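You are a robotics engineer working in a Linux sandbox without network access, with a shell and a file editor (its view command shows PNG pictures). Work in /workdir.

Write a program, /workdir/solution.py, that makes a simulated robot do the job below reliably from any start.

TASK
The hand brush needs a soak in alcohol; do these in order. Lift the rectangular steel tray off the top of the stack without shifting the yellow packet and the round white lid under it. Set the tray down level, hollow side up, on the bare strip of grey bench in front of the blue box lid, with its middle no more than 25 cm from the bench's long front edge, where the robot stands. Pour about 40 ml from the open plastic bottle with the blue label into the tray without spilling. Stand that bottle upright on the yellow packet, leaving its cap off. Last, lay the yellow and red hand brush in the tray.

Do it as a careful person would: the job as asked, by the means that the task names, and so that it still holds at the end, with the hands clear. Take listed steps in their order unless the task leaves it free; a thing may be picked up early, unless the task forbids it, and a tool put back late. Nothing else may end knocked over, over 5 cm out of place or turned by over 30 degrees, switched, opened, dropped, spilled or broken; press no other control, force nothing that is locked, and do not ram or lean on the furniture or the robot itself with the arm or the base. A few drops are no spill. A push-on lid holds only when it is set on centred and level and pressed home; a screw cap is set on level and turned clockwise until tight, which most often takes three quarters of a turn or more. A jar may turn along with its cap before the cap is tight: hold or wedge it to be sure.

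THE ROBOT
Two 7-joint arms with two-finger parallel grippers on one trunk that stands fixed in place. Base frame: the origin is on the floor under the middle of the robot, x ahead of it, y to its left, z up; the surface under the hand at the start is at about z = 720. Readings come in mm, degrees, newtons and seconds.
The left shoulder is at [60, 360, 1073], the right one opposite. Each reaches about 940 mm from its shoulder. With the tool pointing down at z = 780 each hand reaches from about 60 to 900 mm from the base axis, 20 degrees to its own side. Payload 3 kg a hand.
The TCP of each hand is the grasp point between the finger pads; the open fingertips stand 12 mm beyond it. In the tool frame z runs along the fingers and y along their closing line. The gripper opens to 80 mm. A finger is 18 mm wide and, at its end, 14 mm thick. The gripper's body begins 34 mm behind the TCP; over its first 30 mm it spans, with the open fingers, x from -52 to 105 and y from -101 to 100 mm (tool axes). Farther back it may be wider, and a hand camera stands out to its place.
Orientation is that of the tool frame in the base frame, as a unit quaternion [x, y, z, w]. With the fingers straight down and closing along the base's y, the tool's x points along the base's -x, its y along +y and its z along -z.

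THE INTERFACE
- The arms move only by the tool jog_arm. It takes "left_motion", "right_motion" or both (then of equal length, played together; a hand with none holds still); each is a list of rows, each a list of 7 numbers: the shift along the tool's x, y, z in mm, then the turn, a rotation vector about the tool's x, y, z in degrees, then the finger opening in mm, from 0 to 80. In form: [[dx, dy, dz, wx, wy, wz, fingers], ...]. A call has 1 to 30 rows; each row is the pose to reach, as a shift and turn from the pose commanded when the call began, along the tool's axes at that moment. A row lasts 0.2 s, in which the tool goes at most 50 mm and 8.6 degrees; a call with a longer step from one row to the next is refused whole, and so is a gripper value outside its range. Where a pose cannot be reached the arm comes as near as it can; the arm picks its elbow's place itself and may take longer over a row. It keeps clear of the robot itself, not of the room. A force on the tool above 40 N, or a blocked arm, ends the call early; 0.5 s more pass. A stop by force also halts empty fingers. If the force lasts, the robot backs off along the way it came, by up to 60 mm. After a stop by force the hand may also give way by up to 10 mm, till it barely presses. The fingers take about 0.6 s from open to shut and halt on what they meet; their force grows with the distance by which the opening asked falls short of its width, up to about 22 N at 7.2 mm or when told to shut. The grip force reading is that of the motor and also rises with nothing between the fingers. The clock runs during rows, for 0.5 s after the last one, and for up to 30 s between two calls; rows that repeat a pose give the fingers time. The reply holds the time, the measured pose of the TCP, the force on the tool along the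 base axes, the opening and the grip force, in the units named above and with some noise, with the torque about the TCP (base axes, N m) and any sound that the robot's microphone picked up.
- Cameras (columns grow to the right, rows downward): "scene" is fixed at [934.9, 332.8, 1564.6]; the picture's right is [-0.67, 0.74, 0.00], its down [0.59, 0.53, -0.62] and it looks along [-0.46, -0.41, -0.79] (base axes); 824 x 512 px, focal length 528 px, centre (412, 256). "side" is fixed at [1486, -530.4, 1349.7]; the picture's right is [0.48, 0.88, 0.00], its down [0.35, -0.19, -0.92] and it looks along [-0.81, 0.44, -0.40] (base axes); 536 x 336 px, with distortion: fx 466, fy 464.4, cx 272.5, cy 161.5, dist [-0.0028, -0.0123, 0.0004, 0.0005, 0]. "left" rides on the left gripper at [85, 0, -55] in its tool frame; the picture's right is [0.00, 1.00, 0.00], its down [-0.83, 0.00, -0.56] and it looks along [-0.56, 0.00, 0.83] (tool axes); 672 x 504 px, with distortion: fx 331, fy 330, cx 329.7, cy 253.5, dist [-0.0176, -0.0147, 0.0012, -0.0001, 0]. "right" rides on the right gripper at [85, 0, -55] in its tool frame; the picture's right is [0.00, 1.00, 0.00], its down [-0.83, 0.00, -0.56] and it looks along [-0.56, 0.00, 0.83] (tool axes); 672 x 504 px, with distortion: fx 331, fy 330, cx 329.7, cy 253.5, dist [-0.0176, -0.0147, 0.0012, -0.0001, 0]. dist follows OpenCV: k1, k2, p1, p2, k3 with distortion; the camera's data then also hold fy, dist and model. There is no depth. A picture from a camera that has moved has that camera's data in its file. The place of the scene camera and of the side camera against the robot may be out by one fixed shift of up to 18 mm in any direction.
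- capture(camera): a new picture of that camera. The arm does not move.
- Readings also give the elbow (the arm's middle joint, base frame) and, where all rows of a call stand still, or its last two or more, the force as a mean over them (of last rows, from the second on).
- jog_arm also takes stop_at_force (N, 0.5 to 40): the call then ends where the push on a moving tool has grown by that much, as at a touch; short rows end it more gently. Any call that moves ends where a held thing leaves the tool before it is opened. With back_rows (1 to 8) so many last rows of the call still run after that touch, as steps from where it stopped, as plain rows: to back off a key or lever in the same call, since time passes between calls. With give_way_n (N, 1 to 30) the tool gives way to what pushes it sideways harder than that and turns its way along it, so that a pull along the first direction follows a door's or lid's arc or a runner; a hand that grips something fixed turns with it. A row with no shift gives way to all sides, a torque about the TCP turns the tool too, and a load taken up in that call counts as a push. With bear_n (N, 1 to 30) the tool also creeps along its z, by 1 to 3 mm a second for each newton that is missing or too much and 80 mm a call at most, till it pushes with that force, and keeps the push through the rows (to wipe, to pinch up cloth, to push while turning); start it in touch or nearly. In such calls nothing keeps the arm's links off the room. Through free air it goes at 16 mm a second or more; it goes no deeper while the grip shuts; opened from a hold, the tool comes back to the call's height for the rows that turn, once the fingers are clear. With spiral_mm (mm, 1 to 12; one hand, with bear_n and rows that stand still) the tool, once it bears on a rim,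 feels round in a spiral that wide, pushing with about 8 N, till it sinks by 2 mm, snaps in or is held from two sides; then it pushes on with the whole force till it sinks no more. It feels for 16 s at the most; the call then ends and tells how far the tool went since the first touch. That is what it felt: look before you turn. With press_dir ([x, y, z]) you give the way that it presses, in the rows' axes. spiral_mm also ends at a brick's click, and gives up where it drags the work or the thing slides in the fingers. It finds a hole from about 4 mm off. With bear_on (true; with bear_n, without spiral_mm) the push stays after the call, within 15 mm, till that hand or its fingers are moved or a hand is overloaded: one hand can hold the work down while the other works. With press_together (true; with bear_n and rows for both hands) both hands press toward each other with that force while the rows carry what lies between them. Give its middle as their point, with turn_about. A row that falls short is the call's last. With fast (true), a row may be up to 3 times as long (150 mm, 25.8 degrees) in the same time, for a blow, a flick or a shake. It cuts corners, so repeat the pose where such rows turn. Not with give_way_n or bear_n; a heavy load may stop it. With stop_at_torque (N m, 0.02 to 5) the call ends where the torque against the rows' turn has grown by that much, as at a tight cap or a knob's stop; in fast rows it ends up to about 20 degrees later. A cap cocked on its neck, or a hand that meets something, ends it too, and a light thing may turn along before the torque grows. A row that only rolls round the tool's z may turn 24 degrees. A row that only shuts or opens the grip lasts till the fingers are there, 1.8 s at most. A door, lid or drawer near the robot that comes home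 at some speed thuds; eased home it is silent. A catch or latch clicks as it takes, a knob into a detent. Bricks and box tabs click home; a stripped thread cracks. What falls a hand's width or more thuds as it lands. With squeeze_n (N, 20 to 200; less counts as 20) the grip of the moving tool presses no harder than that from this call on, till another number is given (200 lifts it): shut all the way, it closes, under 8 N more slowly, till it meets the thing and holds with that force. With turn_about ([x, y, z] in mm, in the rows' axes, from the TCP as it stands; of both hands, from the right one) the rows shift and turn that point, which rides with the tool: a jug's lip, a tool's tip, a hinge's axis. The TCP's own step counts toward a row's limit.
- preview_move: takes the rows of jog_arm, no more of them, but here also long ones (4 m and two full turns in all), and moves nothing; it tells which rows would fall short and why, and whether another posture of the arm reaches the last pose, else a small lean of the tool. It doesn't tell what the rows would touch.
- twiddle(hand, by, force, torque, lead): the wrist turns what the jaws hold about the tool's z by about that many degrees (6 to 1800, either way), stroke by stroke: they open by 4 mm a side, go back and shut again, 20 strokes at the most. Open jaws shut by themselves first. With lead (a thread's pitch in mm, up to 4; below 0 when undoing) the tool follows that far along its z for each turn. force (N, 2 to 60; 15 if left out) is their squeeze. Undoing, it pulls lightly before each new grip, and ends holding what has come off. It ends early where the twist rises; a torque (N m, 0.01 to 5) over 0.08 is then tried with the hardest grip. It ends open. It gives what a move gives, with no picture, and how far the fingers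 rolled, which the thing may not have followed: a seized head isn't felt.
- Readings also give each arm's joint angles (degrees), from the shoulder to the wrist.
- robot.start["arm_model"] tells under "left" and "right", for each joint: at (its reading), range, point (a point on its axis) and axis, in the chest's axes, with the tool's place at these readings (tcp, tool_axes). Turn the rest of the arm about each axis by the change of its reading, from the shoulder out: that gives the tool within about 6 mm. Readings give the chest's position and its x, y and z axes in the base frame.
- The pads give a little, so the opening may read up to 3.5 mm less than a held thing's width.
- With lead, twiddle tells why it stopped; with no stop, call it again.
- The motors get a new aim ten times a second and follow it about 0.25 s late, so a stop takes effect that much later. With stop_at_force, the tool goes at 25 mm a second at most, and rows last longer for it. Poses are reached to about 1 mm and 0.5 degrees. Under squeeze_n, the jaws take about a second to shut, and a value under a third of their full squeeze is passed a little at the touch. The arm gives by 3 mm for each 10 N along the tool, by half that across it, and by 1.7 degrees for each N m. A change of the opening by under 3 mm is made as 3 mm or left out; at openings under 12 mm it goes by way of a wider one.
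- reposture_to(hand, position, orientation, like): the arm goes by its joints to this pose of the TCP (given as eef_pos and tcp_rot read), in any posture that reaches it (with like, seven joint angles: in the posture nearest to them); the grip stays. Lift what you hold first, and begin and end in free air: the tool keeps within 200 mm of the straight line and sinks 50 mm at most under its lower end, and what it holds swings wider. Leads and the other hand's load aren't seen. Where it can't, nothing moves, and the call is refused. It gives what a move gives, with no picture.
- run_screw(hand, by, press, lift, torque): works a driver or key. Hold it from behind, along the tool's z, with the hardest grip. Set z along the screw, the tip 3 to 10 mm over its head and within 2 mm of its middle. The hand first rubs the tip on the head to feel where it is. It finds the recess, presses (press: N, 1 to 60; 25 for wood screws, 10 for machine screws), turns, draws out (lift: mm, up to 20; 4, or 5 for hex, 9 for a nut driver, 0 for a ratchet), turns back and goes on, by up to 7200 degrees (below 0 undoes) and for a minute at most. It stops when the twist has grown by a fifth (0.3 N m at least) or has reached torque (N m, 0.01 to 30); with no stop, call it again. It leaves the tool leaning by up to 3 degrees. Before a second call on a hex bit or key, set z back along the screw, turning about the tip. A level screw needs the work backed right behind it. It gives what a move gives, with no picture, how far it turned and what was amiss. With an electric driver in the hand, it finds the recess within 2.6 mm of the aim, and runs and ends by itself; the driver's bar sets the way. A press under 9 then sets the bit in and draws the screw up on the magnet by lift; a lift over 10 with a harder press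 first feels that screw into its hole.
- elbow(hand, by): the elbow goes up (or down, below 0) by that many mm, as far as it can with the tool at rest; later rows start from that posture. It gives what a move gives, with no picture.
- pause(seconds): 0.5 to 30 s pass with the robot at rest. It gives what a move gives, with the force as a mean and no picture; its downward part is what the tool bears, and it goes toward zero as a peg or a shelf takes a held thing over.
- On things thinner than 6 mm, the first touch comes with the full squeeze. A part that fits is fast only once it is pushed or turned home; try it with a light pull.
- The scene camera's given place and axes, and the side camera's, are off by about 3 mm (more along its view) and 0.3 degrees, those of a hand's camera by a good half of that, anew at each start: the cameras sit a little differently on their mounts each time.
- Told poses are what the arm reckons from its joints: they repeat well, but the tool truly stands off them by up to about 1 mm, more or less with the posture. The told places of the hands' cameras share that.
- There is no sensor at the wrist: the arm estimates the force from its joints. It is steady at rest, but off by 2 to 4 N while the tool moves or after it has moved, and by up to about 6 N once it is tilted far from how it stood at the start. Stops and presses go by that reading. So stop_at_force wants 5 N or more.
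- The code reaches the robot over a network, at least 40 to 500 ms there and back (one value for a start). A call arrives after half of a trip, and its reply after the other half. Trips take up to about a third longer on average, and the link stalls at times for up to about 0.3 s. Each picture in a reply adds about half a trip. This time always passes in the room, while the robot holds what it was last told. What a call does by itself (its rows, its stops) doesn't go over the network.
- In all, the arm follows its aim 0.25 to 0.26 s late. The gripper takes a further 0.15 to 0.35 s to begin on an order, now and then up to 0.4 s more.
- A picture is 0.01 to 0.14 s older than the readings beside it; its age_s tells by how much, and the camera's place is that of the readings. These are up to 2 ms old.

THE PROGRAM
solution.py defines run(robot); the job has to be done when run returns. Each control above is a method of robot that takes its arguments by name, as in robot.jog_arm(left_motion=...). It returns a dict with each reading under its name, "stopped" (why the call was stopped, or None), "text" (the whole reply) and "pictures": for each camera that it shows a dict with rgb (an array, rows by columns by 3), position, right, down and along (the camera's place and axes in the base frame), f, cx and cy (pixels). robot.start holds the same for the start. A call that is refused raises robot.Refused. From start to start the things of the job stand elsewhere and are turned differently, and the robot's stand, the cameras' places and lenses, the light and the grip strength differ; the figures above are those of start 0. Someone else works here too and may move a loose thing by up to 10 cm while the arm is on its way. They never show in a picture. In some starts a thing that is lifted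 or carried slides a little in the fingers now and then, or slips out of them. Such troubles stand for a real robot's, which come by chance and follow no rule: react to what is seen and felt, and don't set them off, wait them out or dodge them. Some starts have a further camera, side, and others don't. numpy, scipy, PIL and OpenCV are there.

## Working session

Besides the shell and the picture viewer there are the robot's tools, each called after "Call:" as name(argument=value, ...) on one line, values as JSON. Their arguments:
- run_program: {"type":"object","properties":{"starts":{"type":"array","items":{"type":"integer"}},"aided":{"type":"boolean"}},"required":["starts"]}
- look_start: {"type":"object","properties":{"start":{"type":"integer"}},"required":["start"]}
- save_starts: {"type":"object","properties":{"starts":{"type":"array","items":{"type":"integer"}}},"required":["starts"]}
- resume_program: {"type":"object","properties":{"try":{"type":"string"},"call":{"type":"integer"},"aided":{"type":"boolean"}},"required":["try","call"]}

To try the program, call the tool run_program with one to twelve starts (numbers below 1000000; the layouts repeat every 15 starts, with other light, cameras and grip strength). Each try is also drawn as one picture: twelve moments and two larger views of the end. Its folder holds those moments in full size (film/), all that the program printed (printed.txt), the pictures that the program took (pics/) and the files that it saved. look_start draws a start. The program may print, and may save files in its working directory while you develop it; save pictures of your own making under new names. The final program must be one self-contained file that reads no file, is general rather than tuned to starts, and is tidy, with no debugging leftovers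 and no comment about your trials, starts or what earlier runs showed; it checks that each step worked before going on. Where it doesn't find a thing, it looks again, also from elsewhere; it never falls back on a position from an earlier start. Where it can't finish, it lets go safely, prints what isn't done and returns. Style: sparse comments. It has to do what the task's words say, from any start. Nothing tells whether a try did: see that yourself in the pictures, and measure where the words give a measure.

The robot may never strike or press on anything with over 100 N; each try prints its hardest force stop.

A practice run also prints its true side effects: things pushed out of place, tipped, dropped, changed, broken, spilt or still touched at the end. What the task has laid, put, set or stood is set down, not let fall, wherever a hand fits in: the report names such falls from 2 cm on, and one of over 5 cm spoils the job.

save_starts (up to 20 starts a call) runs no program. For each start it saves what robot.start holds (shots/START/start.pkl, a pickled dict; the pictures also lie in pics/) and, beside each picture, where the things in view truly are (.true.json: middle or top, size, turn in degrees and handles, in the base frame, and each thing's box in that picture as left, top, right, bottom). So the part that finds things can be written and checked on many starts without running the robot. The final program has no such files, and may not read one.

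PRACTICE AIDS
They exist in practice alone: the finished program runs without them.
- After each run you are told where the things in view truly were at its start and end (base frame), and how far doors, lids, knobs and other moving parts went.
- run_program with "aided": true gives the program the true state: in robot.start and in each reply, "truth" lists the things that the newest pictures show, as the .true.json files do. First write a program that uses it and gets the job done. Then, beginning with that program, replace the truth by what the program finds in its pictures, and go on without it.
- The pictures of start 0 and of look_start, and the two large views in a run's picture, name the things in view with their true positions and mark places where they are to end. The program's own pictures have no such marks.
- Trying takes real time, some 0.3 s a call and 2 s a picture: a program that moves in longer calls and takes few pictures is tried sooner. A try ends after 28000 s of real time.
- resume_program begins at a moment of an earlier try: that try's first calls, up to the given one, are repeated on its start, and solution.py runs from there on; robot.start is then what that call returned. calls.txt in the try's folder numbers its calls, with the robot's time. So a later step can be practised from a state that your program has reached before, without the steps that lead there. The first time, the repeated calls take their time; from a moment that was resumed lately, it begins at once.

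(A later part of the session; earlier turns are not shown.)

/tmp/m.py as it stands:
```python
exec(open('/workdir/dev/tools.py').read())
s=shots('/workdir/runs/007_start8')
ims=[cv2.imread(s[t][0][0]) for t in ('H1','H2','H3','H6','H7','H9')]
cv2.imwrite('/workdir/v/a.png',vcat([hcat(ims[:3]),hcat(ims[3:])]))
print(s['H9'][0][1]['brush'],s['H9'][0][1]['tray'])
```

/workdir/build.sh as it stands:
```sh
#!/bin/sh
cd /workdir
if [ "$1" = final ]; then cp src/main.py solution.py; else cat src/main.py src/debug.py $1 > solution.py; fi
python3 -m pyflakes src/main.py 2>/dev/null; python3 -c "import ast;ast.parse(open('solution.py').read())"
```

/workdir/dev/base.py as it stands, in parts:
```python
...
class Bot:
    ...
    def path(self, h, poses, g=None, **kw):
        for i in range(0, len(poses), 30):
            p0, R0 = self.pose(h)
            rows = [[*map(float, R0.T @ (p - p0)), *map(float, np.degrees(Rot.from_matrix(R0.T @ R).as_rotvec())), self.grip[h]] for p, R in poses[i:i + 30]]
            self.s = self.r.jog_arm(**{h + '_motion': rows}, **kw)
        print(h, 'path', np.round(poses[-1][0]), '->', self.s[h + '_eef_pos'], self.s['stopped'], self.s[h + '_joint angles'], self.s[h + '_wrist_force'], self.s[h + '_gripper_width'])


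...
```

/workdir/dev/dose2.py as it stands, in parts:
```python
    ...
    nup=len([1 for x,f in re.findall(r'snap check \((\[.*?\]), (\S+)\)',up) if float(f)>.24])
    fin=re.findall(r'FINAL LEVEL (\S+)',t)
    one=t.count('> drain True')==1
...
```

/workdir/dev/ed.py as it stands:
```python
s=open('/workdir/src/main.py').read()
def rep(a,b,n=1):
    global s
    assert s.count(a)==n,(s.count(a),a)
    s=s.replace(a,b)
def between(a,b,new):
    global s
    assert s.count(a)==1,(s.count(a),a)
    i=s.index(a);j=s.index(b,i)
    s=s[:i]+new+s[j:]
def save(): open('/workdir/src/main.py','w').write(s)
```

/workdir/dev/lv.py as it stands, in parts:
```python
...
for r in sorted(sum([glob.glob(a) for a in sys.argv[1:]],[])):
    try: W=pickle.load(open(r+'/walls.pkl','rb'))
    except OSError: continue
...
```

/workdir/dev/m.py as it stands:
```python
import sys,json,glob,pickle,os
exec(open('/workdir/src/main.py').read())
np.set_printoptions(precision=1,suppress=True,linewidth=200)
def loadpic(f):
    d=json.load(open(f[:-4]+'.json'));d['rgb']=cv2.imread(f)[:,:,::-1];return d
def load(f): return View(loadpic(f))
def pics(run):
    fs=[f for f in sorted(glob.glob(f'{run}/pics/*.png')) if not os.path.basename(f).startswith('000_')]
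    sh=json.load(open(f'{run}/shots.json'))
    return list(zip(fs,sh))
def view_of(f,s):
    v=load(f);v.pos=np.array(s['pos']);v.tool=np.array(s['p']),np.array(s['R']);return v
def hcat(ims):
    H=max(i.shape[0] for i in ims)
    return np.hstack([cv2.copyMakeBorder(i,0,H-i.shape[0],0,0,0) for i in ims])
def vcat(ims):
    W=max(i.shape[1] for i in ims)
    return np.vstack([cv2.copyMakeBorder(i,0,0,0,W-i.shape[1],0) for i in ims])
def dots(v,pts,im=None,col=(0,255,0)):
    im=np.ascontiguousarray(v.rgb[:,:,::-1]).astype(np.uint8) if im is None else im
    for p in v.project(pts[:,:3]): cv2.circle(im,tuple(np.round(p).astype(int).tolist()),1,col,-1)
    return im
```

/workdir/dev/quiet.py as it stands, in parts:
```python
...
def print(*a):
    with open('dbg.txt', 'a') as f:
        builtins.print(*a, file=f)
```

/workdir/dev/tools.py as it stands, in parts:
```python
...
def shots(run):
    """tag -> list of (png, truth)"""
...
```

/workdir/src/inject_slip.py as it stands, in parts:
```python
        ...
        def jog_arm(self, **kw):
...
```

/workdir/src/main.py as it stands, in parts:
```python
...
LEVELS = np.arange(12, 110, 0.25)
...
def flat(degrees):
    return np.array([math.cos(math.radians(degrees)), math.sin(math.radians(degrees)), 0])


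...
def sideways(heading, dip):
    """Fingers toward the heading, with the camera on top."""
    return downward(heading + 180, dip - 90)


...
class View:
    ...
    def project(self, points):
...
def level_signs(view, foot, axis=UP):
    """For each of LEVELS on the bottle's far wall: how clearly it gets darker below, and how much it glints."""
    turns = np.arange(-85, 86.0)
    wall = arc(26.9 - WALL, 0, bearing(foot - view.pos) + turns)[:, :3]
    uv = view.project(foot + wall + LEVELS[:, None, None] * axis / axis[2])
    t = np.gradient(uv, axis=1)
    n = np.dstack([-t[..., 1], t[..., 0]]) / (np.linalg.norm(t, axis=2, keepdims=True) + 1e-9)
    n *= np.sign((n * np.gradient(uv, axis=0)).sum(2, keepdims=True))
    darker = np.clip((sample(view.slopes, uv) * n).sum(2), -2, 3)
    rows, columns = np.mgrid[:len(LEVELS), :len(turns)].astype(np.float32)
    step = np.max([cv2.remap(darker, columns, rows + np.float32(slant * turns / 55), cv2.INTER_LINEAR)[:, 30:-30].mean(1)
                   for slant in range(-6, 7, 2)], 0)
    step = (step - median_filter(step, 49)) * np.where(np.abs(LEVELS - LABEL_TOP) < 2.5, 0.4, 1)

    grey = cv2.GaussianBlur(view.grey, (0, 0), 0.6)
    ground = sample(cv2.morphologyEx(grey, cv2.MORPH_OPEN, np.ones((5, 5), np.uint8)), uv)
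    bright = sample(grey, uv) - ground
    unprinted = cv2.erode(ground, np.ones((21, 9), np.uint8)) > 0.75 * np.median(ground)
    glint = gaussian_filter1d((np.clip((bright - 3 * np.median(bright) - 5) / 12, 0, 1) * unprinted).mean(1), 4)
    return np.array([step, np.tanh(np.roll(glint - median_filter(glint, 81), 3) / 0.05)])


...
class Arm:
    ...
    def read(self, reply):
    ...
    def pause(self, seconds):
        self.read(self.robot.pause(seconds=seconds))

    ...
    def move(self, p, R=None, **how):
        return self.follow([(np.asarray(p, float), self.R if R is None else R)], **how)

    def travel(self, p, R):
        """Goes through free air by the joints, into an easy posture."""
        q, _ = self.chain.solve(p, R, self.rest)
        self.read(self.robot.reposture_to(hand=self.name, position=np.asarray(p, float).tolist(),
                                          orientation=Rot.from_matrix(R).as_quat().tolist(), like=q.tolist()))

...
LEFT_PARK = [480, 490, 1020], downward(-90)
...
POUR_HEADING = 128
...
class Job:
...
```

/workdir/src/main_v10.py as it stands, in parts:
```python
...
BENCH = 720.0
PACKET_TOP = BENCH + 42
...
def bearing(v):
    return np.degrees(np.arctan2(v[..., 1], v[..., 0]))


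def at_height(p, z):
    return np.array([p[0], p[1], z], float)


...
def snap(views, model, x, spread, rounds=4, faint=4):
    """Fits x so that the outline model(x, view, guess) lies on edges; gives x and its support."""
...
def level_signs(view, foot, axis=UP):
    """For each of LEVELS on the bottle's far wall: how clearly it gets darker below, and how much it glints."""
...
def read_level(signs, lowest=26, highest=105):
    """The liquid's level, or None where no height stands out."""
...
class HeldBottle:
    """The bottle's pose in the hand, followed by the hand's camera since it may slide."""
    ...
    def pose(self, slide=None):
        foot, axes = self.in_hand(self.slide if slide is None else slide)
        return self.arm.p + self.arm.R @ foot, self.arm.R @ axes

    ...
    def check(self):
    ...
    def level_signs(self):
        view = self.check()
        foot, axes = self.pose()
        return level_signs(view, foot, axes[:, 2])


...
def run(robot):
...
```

View /workdir/v/a.png

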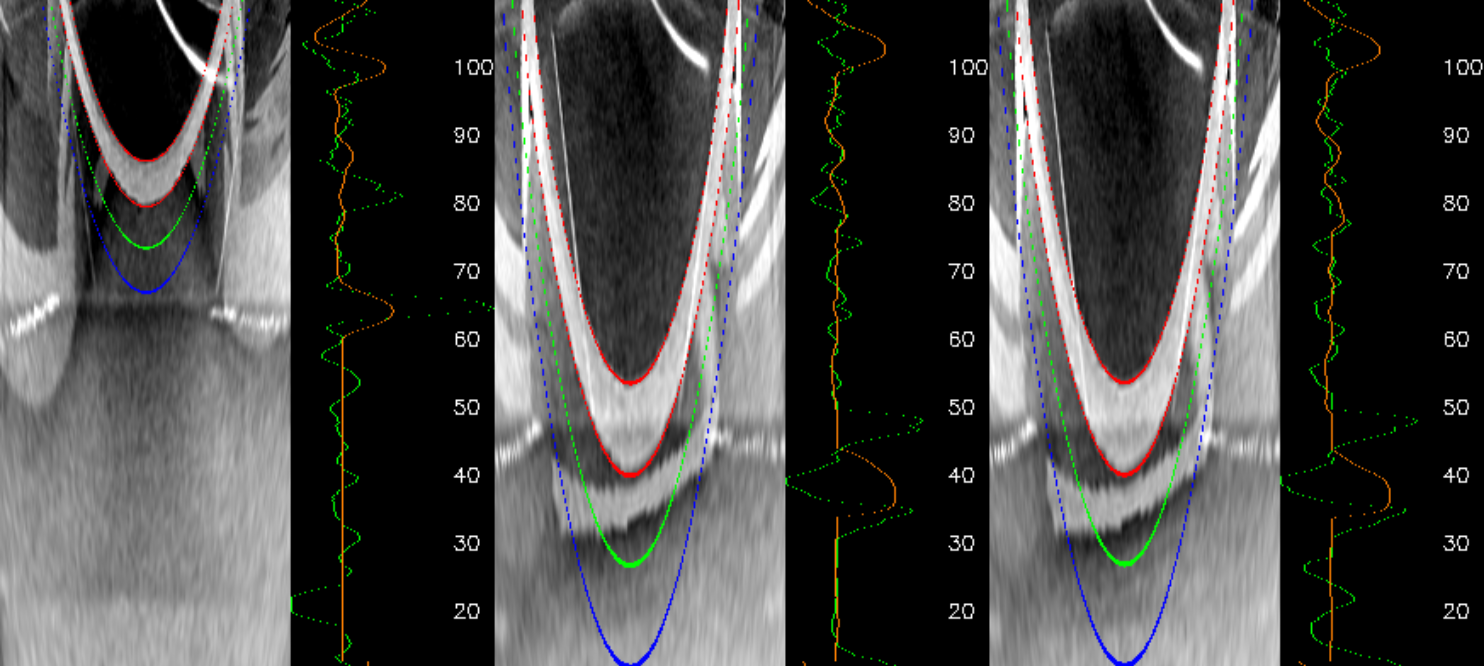

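```bash
cd /workdir; python3 - <<'E'
exec(open('/workdir/dev/ed.py').read())
rep("""    uv = view.project(foot + wall + LEVELS[:, None, None] * axis / axis[2])
""","""    points = foot + wall + LEVELS[:, None, None] * axis / axis[2]
    uv = view.project(points)
""")
rep("""    glint = gaussian_filter1d((np.clip((bright - 3 * np.median(bright) - 5) / 12, 0, 1) * unprinted).mean(1), 4)
""","""    # The neck has glints of its own.
    rays = points - view.pos
    past_neck = np.linalg.norm(np.cross(rays, foot + 137 * axis - view.pos), axis=2) > 14 * np.linalg.norm(rays, axis=2)
    glint = np.clip((bright - 3 * np.median(bright) - 5) / 12, 0, 1) * unprinted * past_neck
    glint = gaussian_filter1d(glint.mean(1), 4)
""")
save()
E
cat dev/par.py; python3 dev/rimmask.py; python3 - <<'E'
import json
s=json.load(open('/workdir/runs/048_start20135/shots.json'))
for i,x in enumerate(s): print(i,x['who'],x['hand'])
E
```

```text
exec(open('/workdir/dev/m.py').read())
for run in sys.argv[1:]:
    P=pics(run)
    t=open(run+'/dbg.txt').read()
    import re
    for k,(f,sh) in enumerate(P):
        if 'take_brush' in sh['who'] and 'locate_brush' in P[k-1][1]['who']:
            m=re.search(r'pic %d left\n  > find_brush \(\[(.*?)\]'%k,t)
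            if not m: continue
            near=np.array(eval(m.group(1)))
            first=view_of(*P[k-1]); g,h=find_brush(first,near,220)
            out=[]
            for j in (k,k+1):
                if j<len(P) and 'take_brush' in P[j][1]['who']:
                    view=view_of(*P[j]); found=find_brush(view,g,160)
                    if not found: out.append('none');continue
                    rays=np.array([(p-v.pos)/(p-v.pos)[2] for p,v in ((g,first),(found[0],view))])
                    split=rays[0]-rays[1]; rise=split@(found[0]-g)/(split@split+0.02)
                    res=found[0]+rise*rays[1]-g-rise*rays[0]
                    # colour of the head's middle line
                    pts=found[0]+grid(np.arange(35,90,2.0),np.arange(-8,9,2.0))@np.array([found[1],np.cross(UP,found[1])])
                    y=sample(view.coloured(['yellow']),view.project(pts)).mean()
                    out.append('split %s d %s rise %.1f res %s dh %.3f yellow %.2f'%(np.round(split[:2],2).tolist(),np.round(found[0]-g,1)[:2].tolist(),rise,np.round(res[:2],1).tolist(),found[1]@h,y))
            print(run[5:],g[:2],' | '.join(out))
143 [-0.5 -1.2 -0.4  0.1 -0.3]
64.75 [-32.9  -1.6 183.8]
165 [-2.  -1.1 -4.8  2.9 -0.3]
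47.75 [-26.6  -1.5 185.5]
166 [-2.  -1.2 -4.8  2.9 -0.3]
47.75 [-26.6  -1.5 185.5]
0 ['survey', 'run', '<module>'] left
1 ['survey', 'run', '<module>'] right
2 ['survey', 'run', '<module>'] left
3 ['survey', 'run', '<module>'] right
4 ['locate_tray', 'place_tray', 'run'] left
5 ['place_tray', 'run', '<module>'] right
6 ['carry_tray', 'g', 'place_tray'] left
7 ['_lower2', 'carry_tray', 'g'] left
8 ['locate_tray', 'place_tray', 'run'] left
9 ['approach_bottle', 'g', 'take_bottle'] right
10 ['approach_bottle', 'g', 'take_bottle'] right
11 ['approach_bottle', 'g', 'take_bottle'] right
12 ['approach_bottle', 'g', 'take_bottle'] right
13 ['approach_bottle', 'g', 'take_bottle'] right
14 ['__init__', 'take_bottle', 'with_bottle'] right
15 ['check', 'take_bottle', 'with_bottle'] right
16 ['check', 'take_bottle', 'with_bottle'] right
17 ['watch_tray', 'g', 'check_for_pouring'] left
18 ['check', 'settled_signs', 'dose'] right
19 ['check', 'level_signs', 'settled_signs'] right
20 ['check', 'level_signs', 'settled_signs'] right
21 ['watch_tray', 'g', 'check_for_pouring'] left
22 ['check', 'drain', 'g'] right
23 ['watch_tray', 'g', 'drain'] left
24 ['check', 'drain', 'g'] right
25 ['check', 'drain', 'g'] right
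26 ['check', 'drain', 'g'] right
27 ['check', 'drain', 'g'] right
28 ['check', 'drain', 'g'] right
29 ['check', 'settled_signs', 'dose'] right
30 ['check', 'level_signs', 'settled_signs'] right
31 ['check', 'level_signs', 'settled_signs'] right
32 ['bring_to_packet', 'with_bottle', 'stand_bottle'] left
33 ['check', 'set_bottle_down', '_sbd2'] right
34 ['check', 'set_bottle_down', '_sbd2'] right
35 ['set_bottle_down', '_sbd2', 'bring_to_packet'] right
36 ['set_bottle_down', '_sbd2', 'bring_to_packet'] right
37 ['set_bottle_down', '_sbd2', 'bring_to_packet'] right
38 ['watch_tray', 'g', 'lay_brush'] left
39 ['locate_brush', 'lay_brush', 'run'] left
40 ['locate_brush', 'lay_brush', 'run'] left
41 ['take_brush', 'g', 'lay_brush'] left
42 ['take_brush', 'g', 'lay_brush'] left
43 ['_lower2', 'carry_brush', 'lay_brush'] left
44 ['brush_in_tray', 'g', 'lay_brush'] left
```

```bash
cd /workdir; cat > dev/levelcmp.py <<'E'
exec(open('/workdir/dev/m.py').read())
import re
old={};exec(open('/workdir/src/main_v10.py').read(),old)
class A:
    def look(self):
        self.p,self.R=np.array(self.s['p']),np.array(self.s['R']);return view_of(self.f,self.s)
def one(run):
    P=[(f,s) for f,s in pics(run) if s['hand']=='right'];a=A();app=[];b=None;out=[];pair=[];end=[]
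    for f,s in P:
        w=s['who'];a.f,a.s=f,s
        if w[0]=='approach_bottle': app.append(view_of(f,s))
        elif w[0]=='__init__':
            a.look();V=app[-5:];near=at_height(a.p,BENCH if a.p[2]<830 else PACKET_TOP)
            foot=snap(V,standing_bottle,near,[3,3,1])[0];b=HeldBottle(a,foot,bearing(a.R[:,2]))
            out.append(('S',read_level([old['level_signs'](v,foot) for v in V]),read_level([level_signs(v,foot) for v in V])))
        elif w[0]=='check' and b and w[1] in('level_signs','settled_signs','take_bottle'):
            try: v=b.check()
            except Retake: continue
            if w[1]=='level_signs':
                foot,axes=b.pose();pair.append((old['level_signs'](v,foot,axes[:,2]),level_signs(v,foot,axes[:,2])))
                if len(pair)==2:
                    out.append(('h',read_level([p[0] for p in pair]),read_level([p[1] for p in pair])));pair=[]
    fin=re.findall(r'FINAL LEVEL (\S+)',open(run+'/dbg.txt').read())
    diff=any((o is None)!=(n is None) or o and abs(o-n)>0.6 for _,o,n in out)
    print('DIFF' if diff else 'same',run[5:],' '.join('%s:%s/%s'%o if o[1]!=o[2] else '%s:%s'%o[:2] for o in out),'fin',fin[-1:],flush=True)
runs=[r for r in sorted(glob.glob('runs/0*')) if os.path.exists(r+'/walls.pkl') and os.path.exists(r+'/shots.json')]
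for r in runs[int(sys.argv[1])::2]:
    try: one(r)
    except Exception as e: print('err',r,repr(e)[:60],flush=True)
E
(OMP_NUM_THREADS=1 python3 dev/levelcmp.py 0 > v/l0.txt &  OMP_NUM_THREADS=1 python3 dev/levelcmp.py 1 > v/l1.txt; wait); cat v/l0.txt v/l1.txt | cut -d' ' -f1 | sort | uniq -c; grep -h -v ^same v/l0.txt v/l1.txt | cut -c1-220
```

```text
      8 DIFF
    127 same
DIFF 013_start24 S:64.0 h:63.0/None fin ['41.0']
DIFF 015_start34 S:78.0 h:79.0/78.0 h:61.25 fin ['60.75']
DIFF 024_start51 S:68.5 S:68.5 S:68.75 h:66.75/66.5 h:None/50.0 fin ['50.25']
DIFF 035_start95 S:78.0 h:76.5/None h:60.75 h:57.0/58.25 fin ['58.75']
DIFF 013_start22 S:61.75 h:59.25/None fin ['42.0']
DIFF 015_start37 S:65.0 h:62.5 h:63.0 h:43.75/None h:None/96.0 h:95.5 h:None h:None h:None h:None fin ['50.0']
DIFF 024_start50 S:57.25 S:57.5 h:57.0 h:57.75/58.0 S:56.0 h:57.75 h:56.75/57.5 h:40.0 fin ['39.75']
DIFF 030_start9 S:62.25 h:60.25 h:58.25 S:62.25/None S:62.25 h:60.5 h:43.0 fin ['44.0']
```

```bash
cd /workdir; python3 - <<'E'
import re
n=0;bad=0;none=0
for l in open('v/l0.txt').readlines()+open('v/l1.txt').readlines():
    t=l.split();fin=re.findall(r"\['([\d.]+)'\]",l)
    items=[(x[0],x[2:].split('/')[-1]) for x in t[2:] if x[1:2]==':']
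    if not items: continue
    S=[float(v) for k,v in items if k=='S' and v!='None'];H=[v for k,v in items if k=='h']
    none+=H.count('None');n+=len(H)
    H=[float(v) for v in H if v!='None']
    if not(S and H and fin): print('?',l.strip()[:160]);continue
    if abs(H[0]-S[0])>3 or abs(H[-1]-float(fin[0]))>3 or any(b>a+2.5 for a,b in zip(H,H[1:])): print(l.strip()[:200])
print(n,none)
E
```

```text
? same 012_start23 S:76.75 h:None fin ['58.0']
same 013_start21 S:69.25 h:68.25 fin ['49.5']
? DIFF 013_start24 S:64.0 h:63.0/None fin ['41.0']
? same 013_start27 S:64.0 h:None fin ['39.0']
? same 031_start13 S:59.0 h:59.25 h:38.0 fin ['None']
DIFF 035_start95 S:78.0 h:76.5/None h:60.75 h:57.0/58.25 fin ['58.75']
? same 013_start20 S:65.75 h:None fin ['44.5']
? DIFF 013_start22 S:61.75 h:59.25/None fin ['42.0']
? same 013_start26 S:69.75 h:None fin ['50.5']
? same 013_start29 S:64.25 h:None fin ['46.0']
? same 015_start33 S:None h:65.5 h:65.0 h:46.5 fin ['47.5']
DIFF 015_start37 S:65.0 h:62.5 h:63.0 h:43.75/None h:None/96.0 h:95.5 h:None h:None h:None h:None fin ['50.0']
? same 020_start43 S:67.75 fin []
? same 024_start52 S:75.0 h:74.0 fin []
? same 049_start122 S:76.5 h:75.0 h:69.25 h:59.5 h:56.75 h:46.5 h:43.75 h:34.75 fin ['None']
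306 13
```

```bash
cd /workdir; cp src/main.py src/main_v11.py; ./build.sh final; cmp solution.py src/main.py && echo built; grep -n "open(\|import \|print(" solution.py
```

```text
built
2:import math
4:import cv2
5:import numpy as np
6:from scipy.ndimage import gaussian_filter1d, median_filter
7:from scipy.spatial.transform import Rotation as Rot
934:        print(f'Poured about {(self.first_level - level) * ML_PER_MM:.0f} ml.')
1154:            print(f'Stopped: {reason}. Not done: {"; ".join(name for name, _ in steps[k:])}.')
1158:                print(f'Could not set everything down: {trouble}.')
1160:    print('All steps are done.')
```

Call:
run_program(starts=[50171,50172,50173,50174,50175,50176,50177,50178,50179,50180,50181,50182])

```text
start 50171: the program ran to its end; ended at 179 s after 113 calls; force stops 0; side effects: none; picture: runs/061_start50171/film.png
truly, at the start (base frame, mm): steel dish for used swabs middle [380.0, 0.0, 771.0], turned -90.0 degrees; bench front top [378.0, 170.0, 720.0], turned -90.0 degrees; alcohol refill bottle middle [287.0, -350.0, 795.0], turned 156.0 degrees; yellow taped packet middle [380.0, 0.0, 747.0], turned -90.0 degrees; yellow hand brush middle [820.0, 62.0, 732.0], turned -73.0 degrees; blue screw cap middle [500.0, -250.0, 728.0], turned -90.0 degrees; black right sandal middle [716.0, 259.0, 760.0], turned 136.0 degrees; white wipe middle [775.0, -91.0, 750.0], its own corners [[769.0, -13.0, 747.0], [708.0, -155.0, 721.0], [822.0, -179.0, 720.0], [794.0, -19.0, 744.0]], 58% lying open; cream brush cup middle [610.0, -570.0, 768.0], turned -90.0 degrees; pale blue toothbrush middle [715.0, 91.0, 727.0], turned 95.0 degrees; white pail lid middle [380.0, 0.0, 726.0], turned -90.0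 degrees; yellow tape roll middle [780.0, -48.0, 735.0], turned -50.0 degrees
truly, at the end (base frame, mm): steel dish for used swabs middle [406.0, 213.0, 729.0], turned -90.0 degrees; bench front top [378.0, 170.0, 720.0], turned -90.0 degrees; alcohol refill bottle middle [379.0, -2.0, 837.0], turned 161.0 degrees; yellow taped packet middle [380.0, 0.0, 747.0], turned -90.0 degrees; yellow hand brush middle [406.0, 235.0, 738.0], turned -91.0 degrees; blue screw cap middle [500.0, -250.0, 728.0], turned -90.0 degrees; cream brush cup middle [610.0, -570.0, 768.0], turned -90.0 degrees; black right sandal middle [716.0, 259.0, 760.0], turned 136.0 degrees
truly, parts that move: steel pump dish slides from 0 (shut) to 6 (open) mm: -0 at the start, -0 to -0 on the way, -0 at the end
Poured about 35 ml.
All steps are done.

start 50172: the program ran to its end; ended at 160 s after 114 calls; force stops 0; side effects: none; picture: runs/061_start50172/film.png
truly, at the start (base frame, mm): steel dish for used swabs middle [380.0, -50.0, 771.0], turned -90.0 degrees; bench front top [378.0, 120.0, 720.0], turned -90.0 degrees; alcohol refill bottle middle [348.0, -279.0, 795.0], turned 98.0 degrees; yellow taped packet middle [380.0, -50.0, 747.0], turned -90.0 degrees; yellow hand brush middle [820.0, 12.0, 732.0], turned -73.0 degrees; black right sandal middle [716.0, 209.0, 760.0], turned 136.0 degrees; pale blue toothbrush middle [715.0, 41.0, 727.0], turned 95.0 degrees; steel pump dish middle [930.0, 192.0, 815.0], slid to -0.0 (shut 0.0, open 6.0); steel pump collar middle [930.0, 192.0, 768.0], turned -81.0 degrees; blue screw cap middle [500.0, -300.0, 728.0], turned -90.0 degrees; cotton swab middle [868.0, 339.0, 747.0], turned -74.0 degrees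; cotton swab middle [867.0, 334.0, 741.0], turned -66.0 degrees; cotton swab middle [865.0, 345.0, 743.0], turned -99.0 degrees; cotton swab middle [870.0, 344.0, 743.0], turned -99.0 degrees; cotton swab middle [871.0, 336.0, 741.0], turned -66.0 degrees; cotton swab middle [871.0, 330.0, 735.0], turned -51.0 degrees
truly, at the end (base frame, mm): steel dish for used swabs middle [407.0, 162.0, 729.0], turned -90.0 degrees; bench front top [378.0, 120.0, 720.0], turned -90.0 degrees; alcohol refill bottle middle [380.0, -52.0, 837.0], turned 110.0 degrees; yellow taped packet middle [380.0, -50.0, 747.0], turned -90.0 degrees; yellow hand brush middle [407.0, 184.0, 738.0], turned -91.0 degrees; blue screw cap middle [500.0, -300.0, 728.0], turned -90.0 degrees; white pail lid middle [380.0, -50.0, 726.0], turned -90.0 degrees
truly, parts that move: steel pump dish slides from 0 (shut) to 6 (open) mm: -0 at the start, -0 to -0 on the way, -0 at the end
Poured about 35 ml.
All steps are done.

start 50173: the program ran to its end; ended at 153 s after 104 calls; force stops 0; side effects: none; picture: runs/061_start50173/film.png
truly, at the start (base frame, mm): steel dish for used swabs middle [380.0, 0.0, 771.0], turned -90.0 degrees; bench front top [378.0, 170.0, 720.0], turned -90.0 degrees; alcohol refill bottle middle [346.0, -385.0, 795.0], turned -36.0 degrees; yellow taped packet middle [380.0, 0.0, 747.0], turned -90.0 degrees; yellow hand brush middle [820.0, 62.0, 732.0], turned -73.0 degrees; black right sandal middle [716.0, 260.0, 760.0], turned 136.0 degrees; blue screw cap middle [500.0, -250.0, 728.0], turned -90.0 degrees; pale blue toothbrush middle [715.0, 91.0, 727.0], turned 95.0 degrees; white pail lid middle [380.0, 0.0, 726.0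], turned -90.0 degrees
truly, at the end (base frame, mm): steel dish for used swabs middle [405.0, 215.0, 729.0], turned -90.0 degrees; bench front top [378.0, 170.0, 720.0], turned -90.0 degrees; alcohol refill bottle middle [379.0, -2.0, 837.0], turned -24.0 degrees; yellow taped packet middle [380.0, 0.0, 747.0], turned -90.0 degrees; yellow hand brush middle [404.0, 239.0, 738.0], turned -90.0 degrees; blue screw cap middle [500.0, -250.0, 728.0], turned -90.0 degrees; cream brush cup middle [610.0, -570.0, 768.0], turned -90.0 degrees; black right sandal middle [716.0, 260.0, 760.0], turned 136.0 degrees
truly, parts that move: steel pump dish slides from 0 (shut) to 6 (open) mm: -0 at the start, -0 to -0 on the way, -0 at the end
Poured about 34 ml.
All steps are done.

start 50174: the program ran to its end; ended at 164 s after 104 calls; force stops 0; side effects: none; picture: runs/061_start50174/film.png
truly, at the start (base frame, mm): steel dish for used swabs middle [380.0, 50.0, 771.0], turned -90.0 degrees; bench front top [378.0, 220.0, 720.0], turned -90.0 degrees; alcohol refill bottle middle [456.0, -298.0, 795.0], turned 76.0 degrees; yellow taped packet middle [380.0, 50.0, 747.0], turned -90.0 degrees; yellow hand brush middle [820.0, 112.0, 732.0], turned -73.0 degrees; black right sandal middle [716.0, 309.0, 760.0], turned 136.0 degrees; pale blue toothbrush middle [715.0, 141.0, 727.0], turned 95.0 degrees; blue screw cap middle [500.0, -200.0, 728.0], turned -90.0 degrees; white pail lid middle [380.0, 50.0, 726.0], turned -90.0 degrees; cream brush cup middle [610.0, -520.0, 768.0], turned -90.0 degrees; white wipe middle [775.0, -41.0, 750.0], its own corners [[770.0, 37.0, 747.0], [708.0, -105.0, 721.0], [822.0, -129.0, 720.0], [794.0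, 31.0, 744.0]], 58% lying open; yellow tape roll middle [780.0, 2.0, 735.0], turned -50.0 degrees
truly, at the end (base frame, mm): steel dish for used swabs middle [404.0, 263.0, 729.0], turned -90.0 degrees; bench front top [378.0, 220.0, 720.0], turned -90.0 degrees; alcohol refill bottle middle [381.0, 47.0, 837.0], turned 109.0 degrees; yellow taped packet middle [380.0, 50.0, 747.0], turned -90.0 degrees; yellow hand brush middle [403.0, 285.0, 738.0], turned -91.0 degrees; blue screw cap middle [500.0, -200.0, 728.0], turned -90.0 degrees; cream brush cup middle [610.0, -520.0, 768.0], turned -90.0 degrees; black right sandal middle [716.0, 309.0, 760.0], turned 136.0 degrees
truly, parts that move: steel pump dish slides from 0 (shut) to 6 (open) mm: -0 at the start, -0 to -0 on the way, -0 at the end
Poured about 40 ml.
All steps are done.

start 50175: the program ran to its end; ended at 159 s after 118 calls; force stops 0; side effects: none; picture: runs/061_start50175/film.png
truly, at the start (base frame, mm): steel dish for used swabs middle [380.0, 0.0, 771.0], turned -90.0 degrees; bench front top [378.0, 170.0, 720.0], turned -90.0 degrees; alcohol refill bottle middle [275.0, -195.0, 795.0], turned 88.0 degrees; yellow taped packet middle [380.0, 0.0, 747.0], turned -90.0 degrees; yellow hand brush middle [820.0, 62.0, 732.0], turned -73.0 degrees; blue screw cap middle [500.0, -250.0, 728.0], turned -90.0 degrees; black right sandal middle [716.0, 260.0, 760.0], turned 136.0 degrees; white wipe middle [775.0, -91.0, 750.0], its own corners [[770.0, -13.0, 747.0], [708.0, -155.0, 721.0], [822.0, -179.0, 720.0], [794.0, -19.0, 744.0]], 58% lying open; white pail lid middle [380.0, 0.0, 726.0], turned -90.0 degrees; pale blue toothbrush middle [715.0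, 91.0, 727.0], turned 95.0 degrees; yellow tape roll middle [780.0, -48.0, 735.0], turned -50.0 degrees; steel pump dish middle [930.0, 242.0, 815.0], slid to -0.0 (shut 0.0, open 6.0)
truly, at the end (base frame, mm): steel dish for used swabs middle [407.0, 215.0, 729.0], turned -90.0 degrees; bench front top [378.0, 170.0, 720.0], turned -90.0 degrees; alcohol refill bottle middle [380.0, -6.0, 837.0], turned 89.0 degrees; yellow taped packet middle [380.0, 0.0, 747.0], turned -90.0 degrees; yellow hand brush middle [406.0, 236.0, 738.0], turned -90.0 degrees; blue screw cap middle [500.0, -250.0, 728.0], turned -90.0 degrees; cream brush cup middle [610.0, -570.0, 768.0], turned -90.0 degrees; black right sandal middle [716.0, 260.0, 760.0], turned 136.0 degrees
truly, parts that move: steel pump dish slides from 0 (shut) to 6 (open) mm: -0 at the start, -0 to -0 on the way, -0 at the end
Poured about 37 ml.
All steps are done.

start 50176: the program ran to its end; ended at 162 s after 117 calls; force stops 0; side effects: none; picture: runs/061_start50176/film.png
truly, at the start (base frame, mm): steel dish for used swabs middle [430.0, 50.0, 771.0], turned -90.0 degrees; bench front top [428.0, 220.0, 720.0], turned -90.0 degrees; alcohol refill bottle middle [386.0, -75.0, 795.0], turned -88.0 degrees; yellow taped packet middle [430.0, 50.0, 747.0], turned -90.0 degrees; yellow hand brush middle [870.0, 112.0, 732.0], turned -73.0 degrees; blue screw cap middle [550.0, -200.0, 728.0], turned -90.0 degrees; black right sandal middle [766.0, 309.0, 760.0], turned 136.0 degrees; pale blue toothbrush middle [765.0, 141.0, 727.0], turned 95.0 degrees
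truly, at the end (base frame, mm): steel dish for used swabs middle [455.0, 262.0, 729.0], turned -90.0 degrees; bench front top [428.0, 220.0, 720.0], turned -90.0 degrees; alcohol refill bottle middle [431.0, 46.0, 837.0], turned -77.0 degrees; yellow taped packet middle [430.0, 50.0, 747.0], turned -90.0 degrees; yellow hand brush middle [455.0, 285.0, 738.0], turned -91.0 degrees; blue screw cap middle [550.0, -200.0, 728.0], turned -90.0 degrees; cream brush cup middle [660.0, -520.0, 768.0], turned -90.0 degrees; black right sandal middle [766.0, 309.0, 760.0], turned 136.0 degrees
truly, parts that move: steel pump dish slides from 0 (shut) to 6 (open) mm: -0 at the start, -0 to -0 on the way, -0 at the end
Poured about 40 ml.
All steps are done.

start 50177: the program ran to its end; ended at 170 s after 105 calls; force stops 0; side effects: none; picture: runs/061_start50177/film.png
truly, at the start (base frame, mm): steel dish for used swabs middle [430.0, 50.0, 771.0], turned -90.0 degrees; bench front top [428.0, 220.0, 720.0], turned -90.0 degrees; alcohol refill bottle middle [393.0, -254.0, 795.0], turned 8.0 degrees; yellow taped packet middle [430.0, 50.0, 747.0], turned -90.0 degrees; yellow hand brush middle [870.0, 112.0, 732.0], turned -73.0 degrees; black right sandal middle [766.0, 309.0, 760.0], turned 136.0 degrees; white pail lid middle [430.0, 50.0, 726.0], turned -90.0 degrees; blue screw cap middle [550.0, -200.0, 728.0], turned -90.0 degrees; pale blue toothbrush middle [765.0, 141.0, 727.0], turned 95.0 degrees
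truly, at the end (base frame, mm): steel dish for used swabs middle [454.0, 263.0, 729.0], turned -90.0 degrees; bench front top [428.0, 220.0, 720.0], turned -90.0 degrees; alcohol refill bottle middle [429.0, 46.0, 837.0], turned 20.0 degrees; yellow taped packet middle [430.0, 50.0, 747.0], turned -90.0 degrees; yellow hand brush middle [453.0, 288.0, 738.0], turned -91.0 degrees; blue screw cap middle [550.0, -200.0, 728.0], turned -90.0 degrees; cream brush cup middle [660.0, -520.0, 768.0], turned -90.0 degrees; black right sandal middle [766.0, 309.0, 760.0], turned 136.0 degrees
truly, parts that move: steel pump dish slides from 0 (shut) to 6 (open) mm: -0 at the start, -0 to -0 on the way, -0 at the end
Poured about 44 ml.
All steps are done.

start 50178: the program ran to its end; ended at 144 s after 104 calls; force stops 0; side effects: none; picture: runs/061_start50178/film.png
truly, at the start (base frame, mm): steel dish for used swabs middle [380.0, 0.0, 771.0], turned -90.0 degrees; bench front top [378.0, 170.0, 720.0], turned -90.0 degrees; alcohol refill bottle middle [483.0, -346.0, 795.0], turned -1.0 degrees; yellow taped packet middle [380.0, 0.0, 747.0], turned -90.0 degrees; yellow hand brush middle [820.0, 62.0, 732.0], turned -73.0 degrees; blue screw cap middle [500.0, -250.0, 728.0], turned -90.0 degrees; black right sandal middle [716.0, 259.0, 760.0], turned 136.0 degrees; pale blue toothbrush middle [715.0, 91.0, 727.0], turned 95.0 degrees; steel pump dish middle [930.0, 242.0, 815.0], slid to -0.0 (shut 0.0, open 6.0); white wipe middle [775.0, -91.0, 750.0], its own corners [[769.0, -13.0, 747.0], [708.0, -155.0, 721.0], [822.0, -179.0, 720.0], [794.0, -19.0, 744.0]], 58% lying open; cream brush cup middle [610.0, -570.0, 768.0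], turned -90.0 degrees; steel pump collar middle [930.0, 242.0, 768.0], turned -81.0 degrees; white pail lid middle [380.0, 0.0, 726.0], turned -90.0 degrees; cotton swab middle [868.0, 389.0, 747.0], turned -74.0 degrees; cotton swab middle [867.0, 384.0, 741.0], turned -66.0 degrees; cotton swab middle [865.0, 395.0, 743.0], turned -99.0 degrees
truly, at the end (base frame, mm): steel dish for used swabs middle [406.0, 215.0, 729.0], turned -90.0 degrees; bench front top [378.0, 170.0, 720.0], turned -90.0 degrees; alcohol refill bottle middle [379.0, -3.0, 837.0], turned 37.0 degrees; yellow taped packet middle [380.0, 0.0, 747.0], turned -90.0 degrees; yellow hand brush middle [406.0, 237.0, 738.0], turned -91.0 degrees; blue screw cap middle [500.0, -250.0, 728.0], turned -90.0 degrees; cream brush cup middle [610.0, -570.0, 768.0], turned -90.0 degrees; black right sandal middle [716.0, 259.0, 760.0], turned 136.0 degrees
truly, parts that move: steel pump dish slides from 0 (shut) to 6 (open) mm: -0 at the start, -0 to -0 on the way, -0 at the end
Poured about 39 ml.
All steps are done.

start 50179: the program ran to its end; ended at 138 s after 105 calls; force stops 0; side effects: none; picture: runs/061_start50179/film.png
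truly, at the start (base frame, mm): steel dish for used swabs middle [380.0, 50.0, 771.0], turned -90.0 degrees; bench front top [378.0, 220.0, 720.0], turned -90.0 degrees; alcohol refill bottle middle [420.0, -232.0, 795.0], turned 78.0 degrees; yellow taped packet middle [380.0, 50.0, 747.0], turned -90.0 degrees; yellow hand brush middle [820.0, 112.0, 732.0], turned -73.0 degrees; white wipe middle [775.0, -41.0, 750.0], its own corners [[770.0, 37.0, 747.0], [708.0, -105.0, 721.0], [822.0, -129.0, 720.0], [794.0, 31.0, 744.0]], 58% lying open; blue screw cap middle [500.0, -200.0, 728.0], turned -90.0 degrees; black right sandal middle [716.0, 309.0, 760.0], turned 136.0 degrees; pale blue toothbrush middle [715.0, 141.0, 727.0], turned 95.0 degrees; yellow tape roll middle [780.0, 2.0, 735.0], turned -50.0 degrees; white pail lid middle [380.0, 50.0, 726.0], turned -90.0 degrees; cream brush cup middle [610.0, -520.0, 768.0], turned -90.0 degrees
truly, at the end (base frame, mm): steel dish for used swabs middle [405.0, 264.0, 729.0], turned -90.0 degrees; bench front top [378.0, 220.0, 720.0], turned -90.0 degrees; alcohol refill bottle middle [380.0, 49.0, 837.0], turned 103.0 degrees; yellow taped packet middle [380.0, 50.0, 747.0], turned -90.0 degrees; yellow hand brush middle [405.0, 285.0, 738.0], turned -90.0 degrees; blue screw cap middle [500.0, -200.0, 728.0], turned -90.0 degrees; cream brush cup middle [610.0, -520.0, 768.0], turned -90.0 degrees; black right sandal middle [716.0, 309.0, 760.0], turned 136.0 degrees
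truly, parts that move: steel pump dish slides from 0 (shut) to 6 (open) mm: -0 at the start, -0 to -0 on the way, -0 at the end
Poured about 38 ml.
All steps are done.

start 50180: the program ran to its end; ended at 217 s after 145 calls; force stops 0; side effects: none; picture: runs/061_start50180/film.png
truly, at the start (base frame, mm): steel dish for used swabs middle [380.0, 0.0, 771.0], turned -90.0 degrees; bench front top [378.0, 170.0, 720.0], turned -90.0 degrees; alcohol refill bottle middle [402.0, -351.0, 795.0], turned 105.0 degrees; yellow taped packet middle [380.0, 0.0, 747.0], turned -90.0 degrees; yellow hand brush middle [820.0, 62.0, 732.0], turned -73.0 degrees; blue screw cap middle [500.0, -250.0, 728.0], turned -90.0 degrees; black right sandal middle [716.0, 259.0, 760.0], turned 136.0 degrees; pale blue toothbrush middle [715.0, 91.0, 727.0], turned 95.0 degrees; white wipe middle [775.0, -91.0, 750.0], its own corners [[769.0, -13.0, 747.0], [708.0, -155.0, 721.0], [822.0, -179.0, 720.0], [794.0, -19.0, 744.0]], 58% lying open; white pail lid middle [380.0, 0.0, 726.0], turned -90.0 degrees; steel pump dish middle [930.0, 242.0, 815.0], slid to -0.0 (shut 0.0, open 6.0)
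truly, at the end (base frame, mm): steel dish for used swabs middle [405.0, 213.0, 729.0], turned -90.0 degrees; bench front top [378.0, 170.0, 720.0], turned -90.0 degrees; alcohol refill bottle middle [378.0, -5.0, 837.0], turned 129.0 degrees; yellow taped packet middle [380.0, 0.0, 747.0], turned -90.0 degrees; yellow hand brush middle [405.0, 238.0, 738.0], turned -90.0 degrees; blue screw cap middle [500.0, -250.0, 728.0], turned -90.0 degrees; cream brush cup middle [610.0, -570.0, 768.0], turned -90.0 degrees; black right sandal middle [716.0, 259.0, 760.0], turned 136.0 degrees
truly, parts that move: steel pump dish slides from 0 (shut) to 6 (open) mm: -0 at the start, -0 to -0 on the way, -0 at the end
Poured about 40 ml.
All steps are done.

start 50181: the program ran to its end; ended at 187 s after 132 calls; force stops 0; side effects: none; picture: runs/061_start50181/film.png
truly, at the start (base frame, mm): steel dish for used swabs middle [380.0, 0.0, 771.0], turned -90.0 degrees; bench front top [378.0, 170.0, 720.0], turned -90.0 degrees; alcohol refill bottle middle [362.0, -130.0, 795.0], turned 14.0 degrees; yellow taped packet middle [380.0, 0.0, 747.0], turned -90.0 degrees; yellow hand brush middle [820.0, 62.0, 732.0], turned -73.0 degrees; blue screw cap middle [500.0, -250.0, 728.0], turned -90.0 degrees; black right sandal middle [716.0, 259.0, 760.0], turned 136.0 degrees; white wipe middle [775.0, -91.0, 750.0], its own corners [[769.0, -13.0, 747.0], [708.0, -155.0, 721.0], [822.0, -179.0, 720.0], [794.0, -19.0, 744.0]], 58% lying open; pale blue toothbrush middle [715.0, 91.0, 727.0], turned 95.0 degrees; white pail lid middle [380.0, 0.0, 726.0], turned -90.0 degrees; yellow tape roll middle [780.0, -48.0, 735.0], turned -50.0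 degrees; steel pump dish middle [930.0, 242.0, 815.0], slid to -0.0 (shut 0.0, open 6.0)
truly, at the end (base frame, mm): steel dish for used swabs middle [407.0, 215.0, 729.0], turned -90.0 degrees; bench front top [378.0, 170.0, 720.0], turned -90.0 degrees; alcohol refill bottle middle [378.0, -2.0, 837.0], turned 32.0 degrees; yellow taped packet middle [380.0, 0.0, 747.0], turned -90.0 degrees; yellow hand brush middle [405.0, 237.0, 738.0], turned -90.0 degrees; blue screw cap middle [500.0, -250.0, 728.0], turned -90.0 degrees; cream brush cup middle [610.0, -570.0, 768.0], turned -90.0 degrees; black right sandal middle [716.0, 259.0, 760.0], turned 136.0 degrees
truly, parts that move: steel pump dish slides from 0 (shut) to 6 (open) mm: -0 at the start, -0 to -0 on the way, -0 at the end
Poured about 34 ml.
All steps are done.

start 50182: the program ran to its end; ended at 165 s after 104 calls; force stops 0; side effects: none; picture: runs/061_start50182/film.png
truly, at the start (base frame, mm): steel dish for used swabs middle [380.0, 0.0, 771.0], turned -90.0 degrees; bench front top [378.0, 170.0, 720.0], turned -90.0 degrees; alcohol refill bottle middle [504.0, -39.0, 795.0], turned -101.0 degrees; yellow taped packet middle [380.0, 0.0, 747.0], turned -90.0 degrees; yellow hand brush middle [820.0, 62.0, 732.0], turned -73.0 degrees; blue screw cap middle [500.0, -250.0, 728.0], turned -90.0 degrees; black right sandal middle [716.0, 259.0, 760.0], turned 136.0 degrees; white wipe middle [775.0, -91.0, 750.0], its own corners [[769.0, -13.0, 747.0], [708.0, -155.0, 721.0], [822.0, -179.0, 720.0], [794.0, -19.0, 744.0]], 58% lying open; white pail lid middle [380.0, 0.0, 726.0], turned -90.0 degrees; pale blue toothbrush middle [715.0, 91.0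, 727.0], turned 95.0 degrees; yellow tape roll middle [780.0, -48.0, 735.0], turned -50.0 degrees; cream brush cup middle [610.0, -570.0, 768.0], turned -90.0 degrees
truly, at the end (base frame, mm): steel dish for used swabs middle [404.0, 216.0, 729.0], turned -90.0 degrees; bench front top [378.0, 170.0, 720.0], turned -90.0 degrees; alcohol refill bottle middle [377.0, -1.0, 837.0], turned -57.0 degrees; yellow taped packet middle [380.0, 0.0, 747.0], turned -90.0 degrees; yellow hand brush middle [403.0, 237.0, 738.0], turned -91.0 degrees; blue screw cap middle [500.0, -250.0, 728.0], turned -90.0 degrees; cream brush cup middle [610.0, -570.0, 768.0], turned -90.0 degrees; black right sandal middle [716.0, 259.0, 760.0], turned 136.0 degrees
truly, parts that move: steel pump dish slides from 0 (shut) to 6 (open) mm: -0 at the start, -0 to -0 on the way, -0 at the end
Poured about 39 ml.
All steps are done.
```

```bash
cd /workdir; python3 - <<'E'
import re,glob,numpy as np
rows=[]
for r in sorted(glob.glob('runs/03[467]_*')+glob.glob('runs/048_*')):
    try:t=open(r+'/dbg.txt').read()
    except: continue
    T=[tuple(map(float,x)) for x in re.findall(r'tilt (\S+) hand (\S+) slide (\S+) -> (\S+)',t)]
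    lv=[float(l) for l in re.findall(r'read_level ([\d.]+)',t)];fin=re.findall(r'FINAL LEVEL ([\d.]+)',t)
    if len(T)!=6 or not fin: continue
    err=[T[i+1][0]-T[i][3] for i in range(5)]
    ml=(lv[0]-float(fin[-1]))*2.067
    rows.append([ml,(lv[0]-lv[1])*2.067,*err,lv[0],T[5][2]]);print(r[5:],np.round(rows[-1],2))
A=np.array(rows);print(A.mean(0).round(2),A.std(0).round(2))
for y in (A[:,0],A[:,1],A[:,:2].mean(1)):
    X=np.c_[np.ones(len(A)),A[:,6],A[:,7]-68];c=np.linalg.lstsq(X,y,rcond=None)[0];print(c.round(2),(y-X@c).std().round(2))
E
grep -A14 -m1 "tilt .* -> 6" runs/037_start116/dbg.txt | cut -c1-150; grep " tip \| drain " runs/037_start116/dbg.txt | cut -c1-120
```

```text
037_start103 [ 3.721e+01  3.462e+01  9.000e-02  4.000e-02 -3.800e-01  3.200e-01
 -2.100e-01  5.975e+01 -1.000e-02]
037_start112 [ 4.392e+01  4.392e+01  3.000e-02  1.700e-01 -2.700e-01 -5.000e-02
  2.400e-01  7.825e+01  1.400e-01]
037_start113 [ 3.617e+01  3.876e+01  8.000e-02  6.000e-02  2.000e-02 -5.000e-02
 -1.800e-01  7.775e+01  1.000e-01]
037_start114 [ 3.617e+01  3.566e+01 -5.000e-02  1.500e-01 -3.500e-01  9.000e-02
  1.100e-01  7.125e+01 -3.520e+00]
037_start115 [41.34 38.24 -0.09 -0.21  0.35 -0.19  0.11 57.   -0.08]
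037_start116 [ 4.496e+01  4.444e+01 -4.700e-01 -1.000e-02  4.500e-01 -5.900e-01
  5.800e-01  6.100e+01  1.900e-01]
037_start117 [ 4.031e+01  4.186e+01  1.900e-01 -1.000e-01  5.000e-02  1.900e-01
 -1.000e-01  7.325e+01  3.100e-01]
037_start118 [ 3.927e+01  3.927e+01  2.000e-02  3.300e-01 -2.800e-01  0.000e+00
  2.300e-01  7.025e+01 -7.000e-02]
037_start119 [ 4.392e+01  4.289e+01 -3.400e-01  7.000e-02 -1.300e-01  1.500e-01
 -2.000e-02  7.125e+01  1.000e-01]
037_start120 [ 3.979e+01  4.134e+01  1.300e-01  5.000e-02 -1.600e-01 -2.000e-02
  1.200e-01  6.525e+01  2.000e-01]
037_start121 [ 3.566e+01  3.669e+01 -4.000e-01  2.800e-01 -3.000e-02 -1.100e-01
  3.000e-02  6.300e+01  1.600e-01]
037_start122 [ 3.462e+01  3.669e+01 -8.000e-02 -1.400e-01  1.800e-01  5.000e-02
 -2.300e-01  7.600e+01  2.000e-01]
048_start20135 [ 3.876e+01  3.979e+01 -2.000e-01 -1.500e-01  4.000e-02  1.000e-02
 -2.000e-02  7.550e+01 -3.220e+00]
048_start20137 [ 4.031e+01  4.031e+01 -1.000e-01  2.600e-01  1.000e-02 -1.200e-01
  2.000e-02  6.425e+01  2.900e-01]
[ 3.946e+01  3.961e+01 -8.000e-02  6.000e-02 -4.000e-02 -2.000e-02
  5.000e-02  6.884e+01 -3.700e-01] [3.17 2.95 0.19 0.16 0.24 0.2  0.21 6.81 1.23]
[3.894e+01 1.029e+01 2.000e-02] 2.38
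[38.99  9.82  0.17] 2.15
[38.97 10.06  0.09] 2.19
    tilt 50.67 hand 65.79 slide 0.19 -> 67.14
    fits [0.54, 0.43, 0.43, 0.43, 0.27]
70 r tip [446, 158, 807] q=[58, 38, -6, 106, 19, 36, 90] w=52.5 
    pic 25 right
    snap check ([0.02, -0.13, 0.13, 0.14, -0.11], 0.44)
    tilt 67.13 hand 82.25 slide 0.19 -> 79.14
73 r tip [447, 156, 791] q=[67, 42, -14, 103, 8, 38, 102] w=52.5 
    pic 26 right
    snap check ([0.04, -0.16, 0.07, 0.22, -0.11], 0.38)
    tilt 79.59 hand 94.71 slide 0.19 -> 84.14
75 r tip [445, 157, 784] q=[70, 43, -17, 102, 5, 40, 106] w=52.5 
    pic 27 right
    snap check ([0.04, -0.15, 0.15, 0.11, -0.11], 0.38)
    tilt 83.55 hand 98.67 slide 0.19 -> 87.14
78 r tip [446, 158, 779] q=[73, 45, -19, 100, 3, 42, 109] w=52.5 
67 r tip [444, 160, 824] q=[45, 36, 6, 107, 35, 38, 74] w=52.5 
70 r tip [446, 158, 807] q=[58, 38, -6, 106, 19, 36, 90] w=52.5 
73 r tip [447, 156, 791] q=[67, 42, -14, 103, 8, 38, 102] w=52.5 
75 r tip [445, 157, 784] q=[70, 43, -17, 102, 5, 40, 106] w=52.5 
78 r tip [446, 158, 779] q=[73, 45, -19, 100, 3, 42, 109] w=52.5 
  > drain True
89 r tip [480, 113, 865] q=[13, 46, 22, 100, 63, 72, 41] w=52.5 
```

```bash
cd /workdir; cat > src/inject_small.py <<'E'

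def run(robot):
    job = Job(robot); arm = job.right
    job.left.travel(*LEFT_PARK)
    p = np.array([446, 100, 1000.])
    def dip(): z = arm.R[:, 2]; return math.degrees(math.atan2(-z[2], z @ flat(POUR_HEADING)))
    arm.travel(p, sideways(POUR_HEADING, 60))
    for rep in range(4):
        out = []
        for d in (70, 82, 94, 99, 102):
            arm.move(p, sideways(POUR_HEADING, d), turn=1.5); out.append(dip() - d)
        print('abs', np.round(out, 2))
        out = []
        for _ in range(3):
            arm.pause(0.5); out.append(dip() - 102)
        print('  pause', np.round(out, 2))
        out = []; base = dip()
        for k in range(8):
            s = (0, 0.1, 0.2, 0.3)[rep]
            r = robot.jog_arm(right_motion=[[0, 0, 0, 0, -s, 0, 80]] * 2); arm.read(r); out.append(dip() - base)
        print('  steps', s, np.round(out, 2), r['right_tcp_rot'])
        arm.move(p, sideways(POUR_HEADING, 60))
E
./build.sh src/inject_small.py
```

```text
(no output)
```

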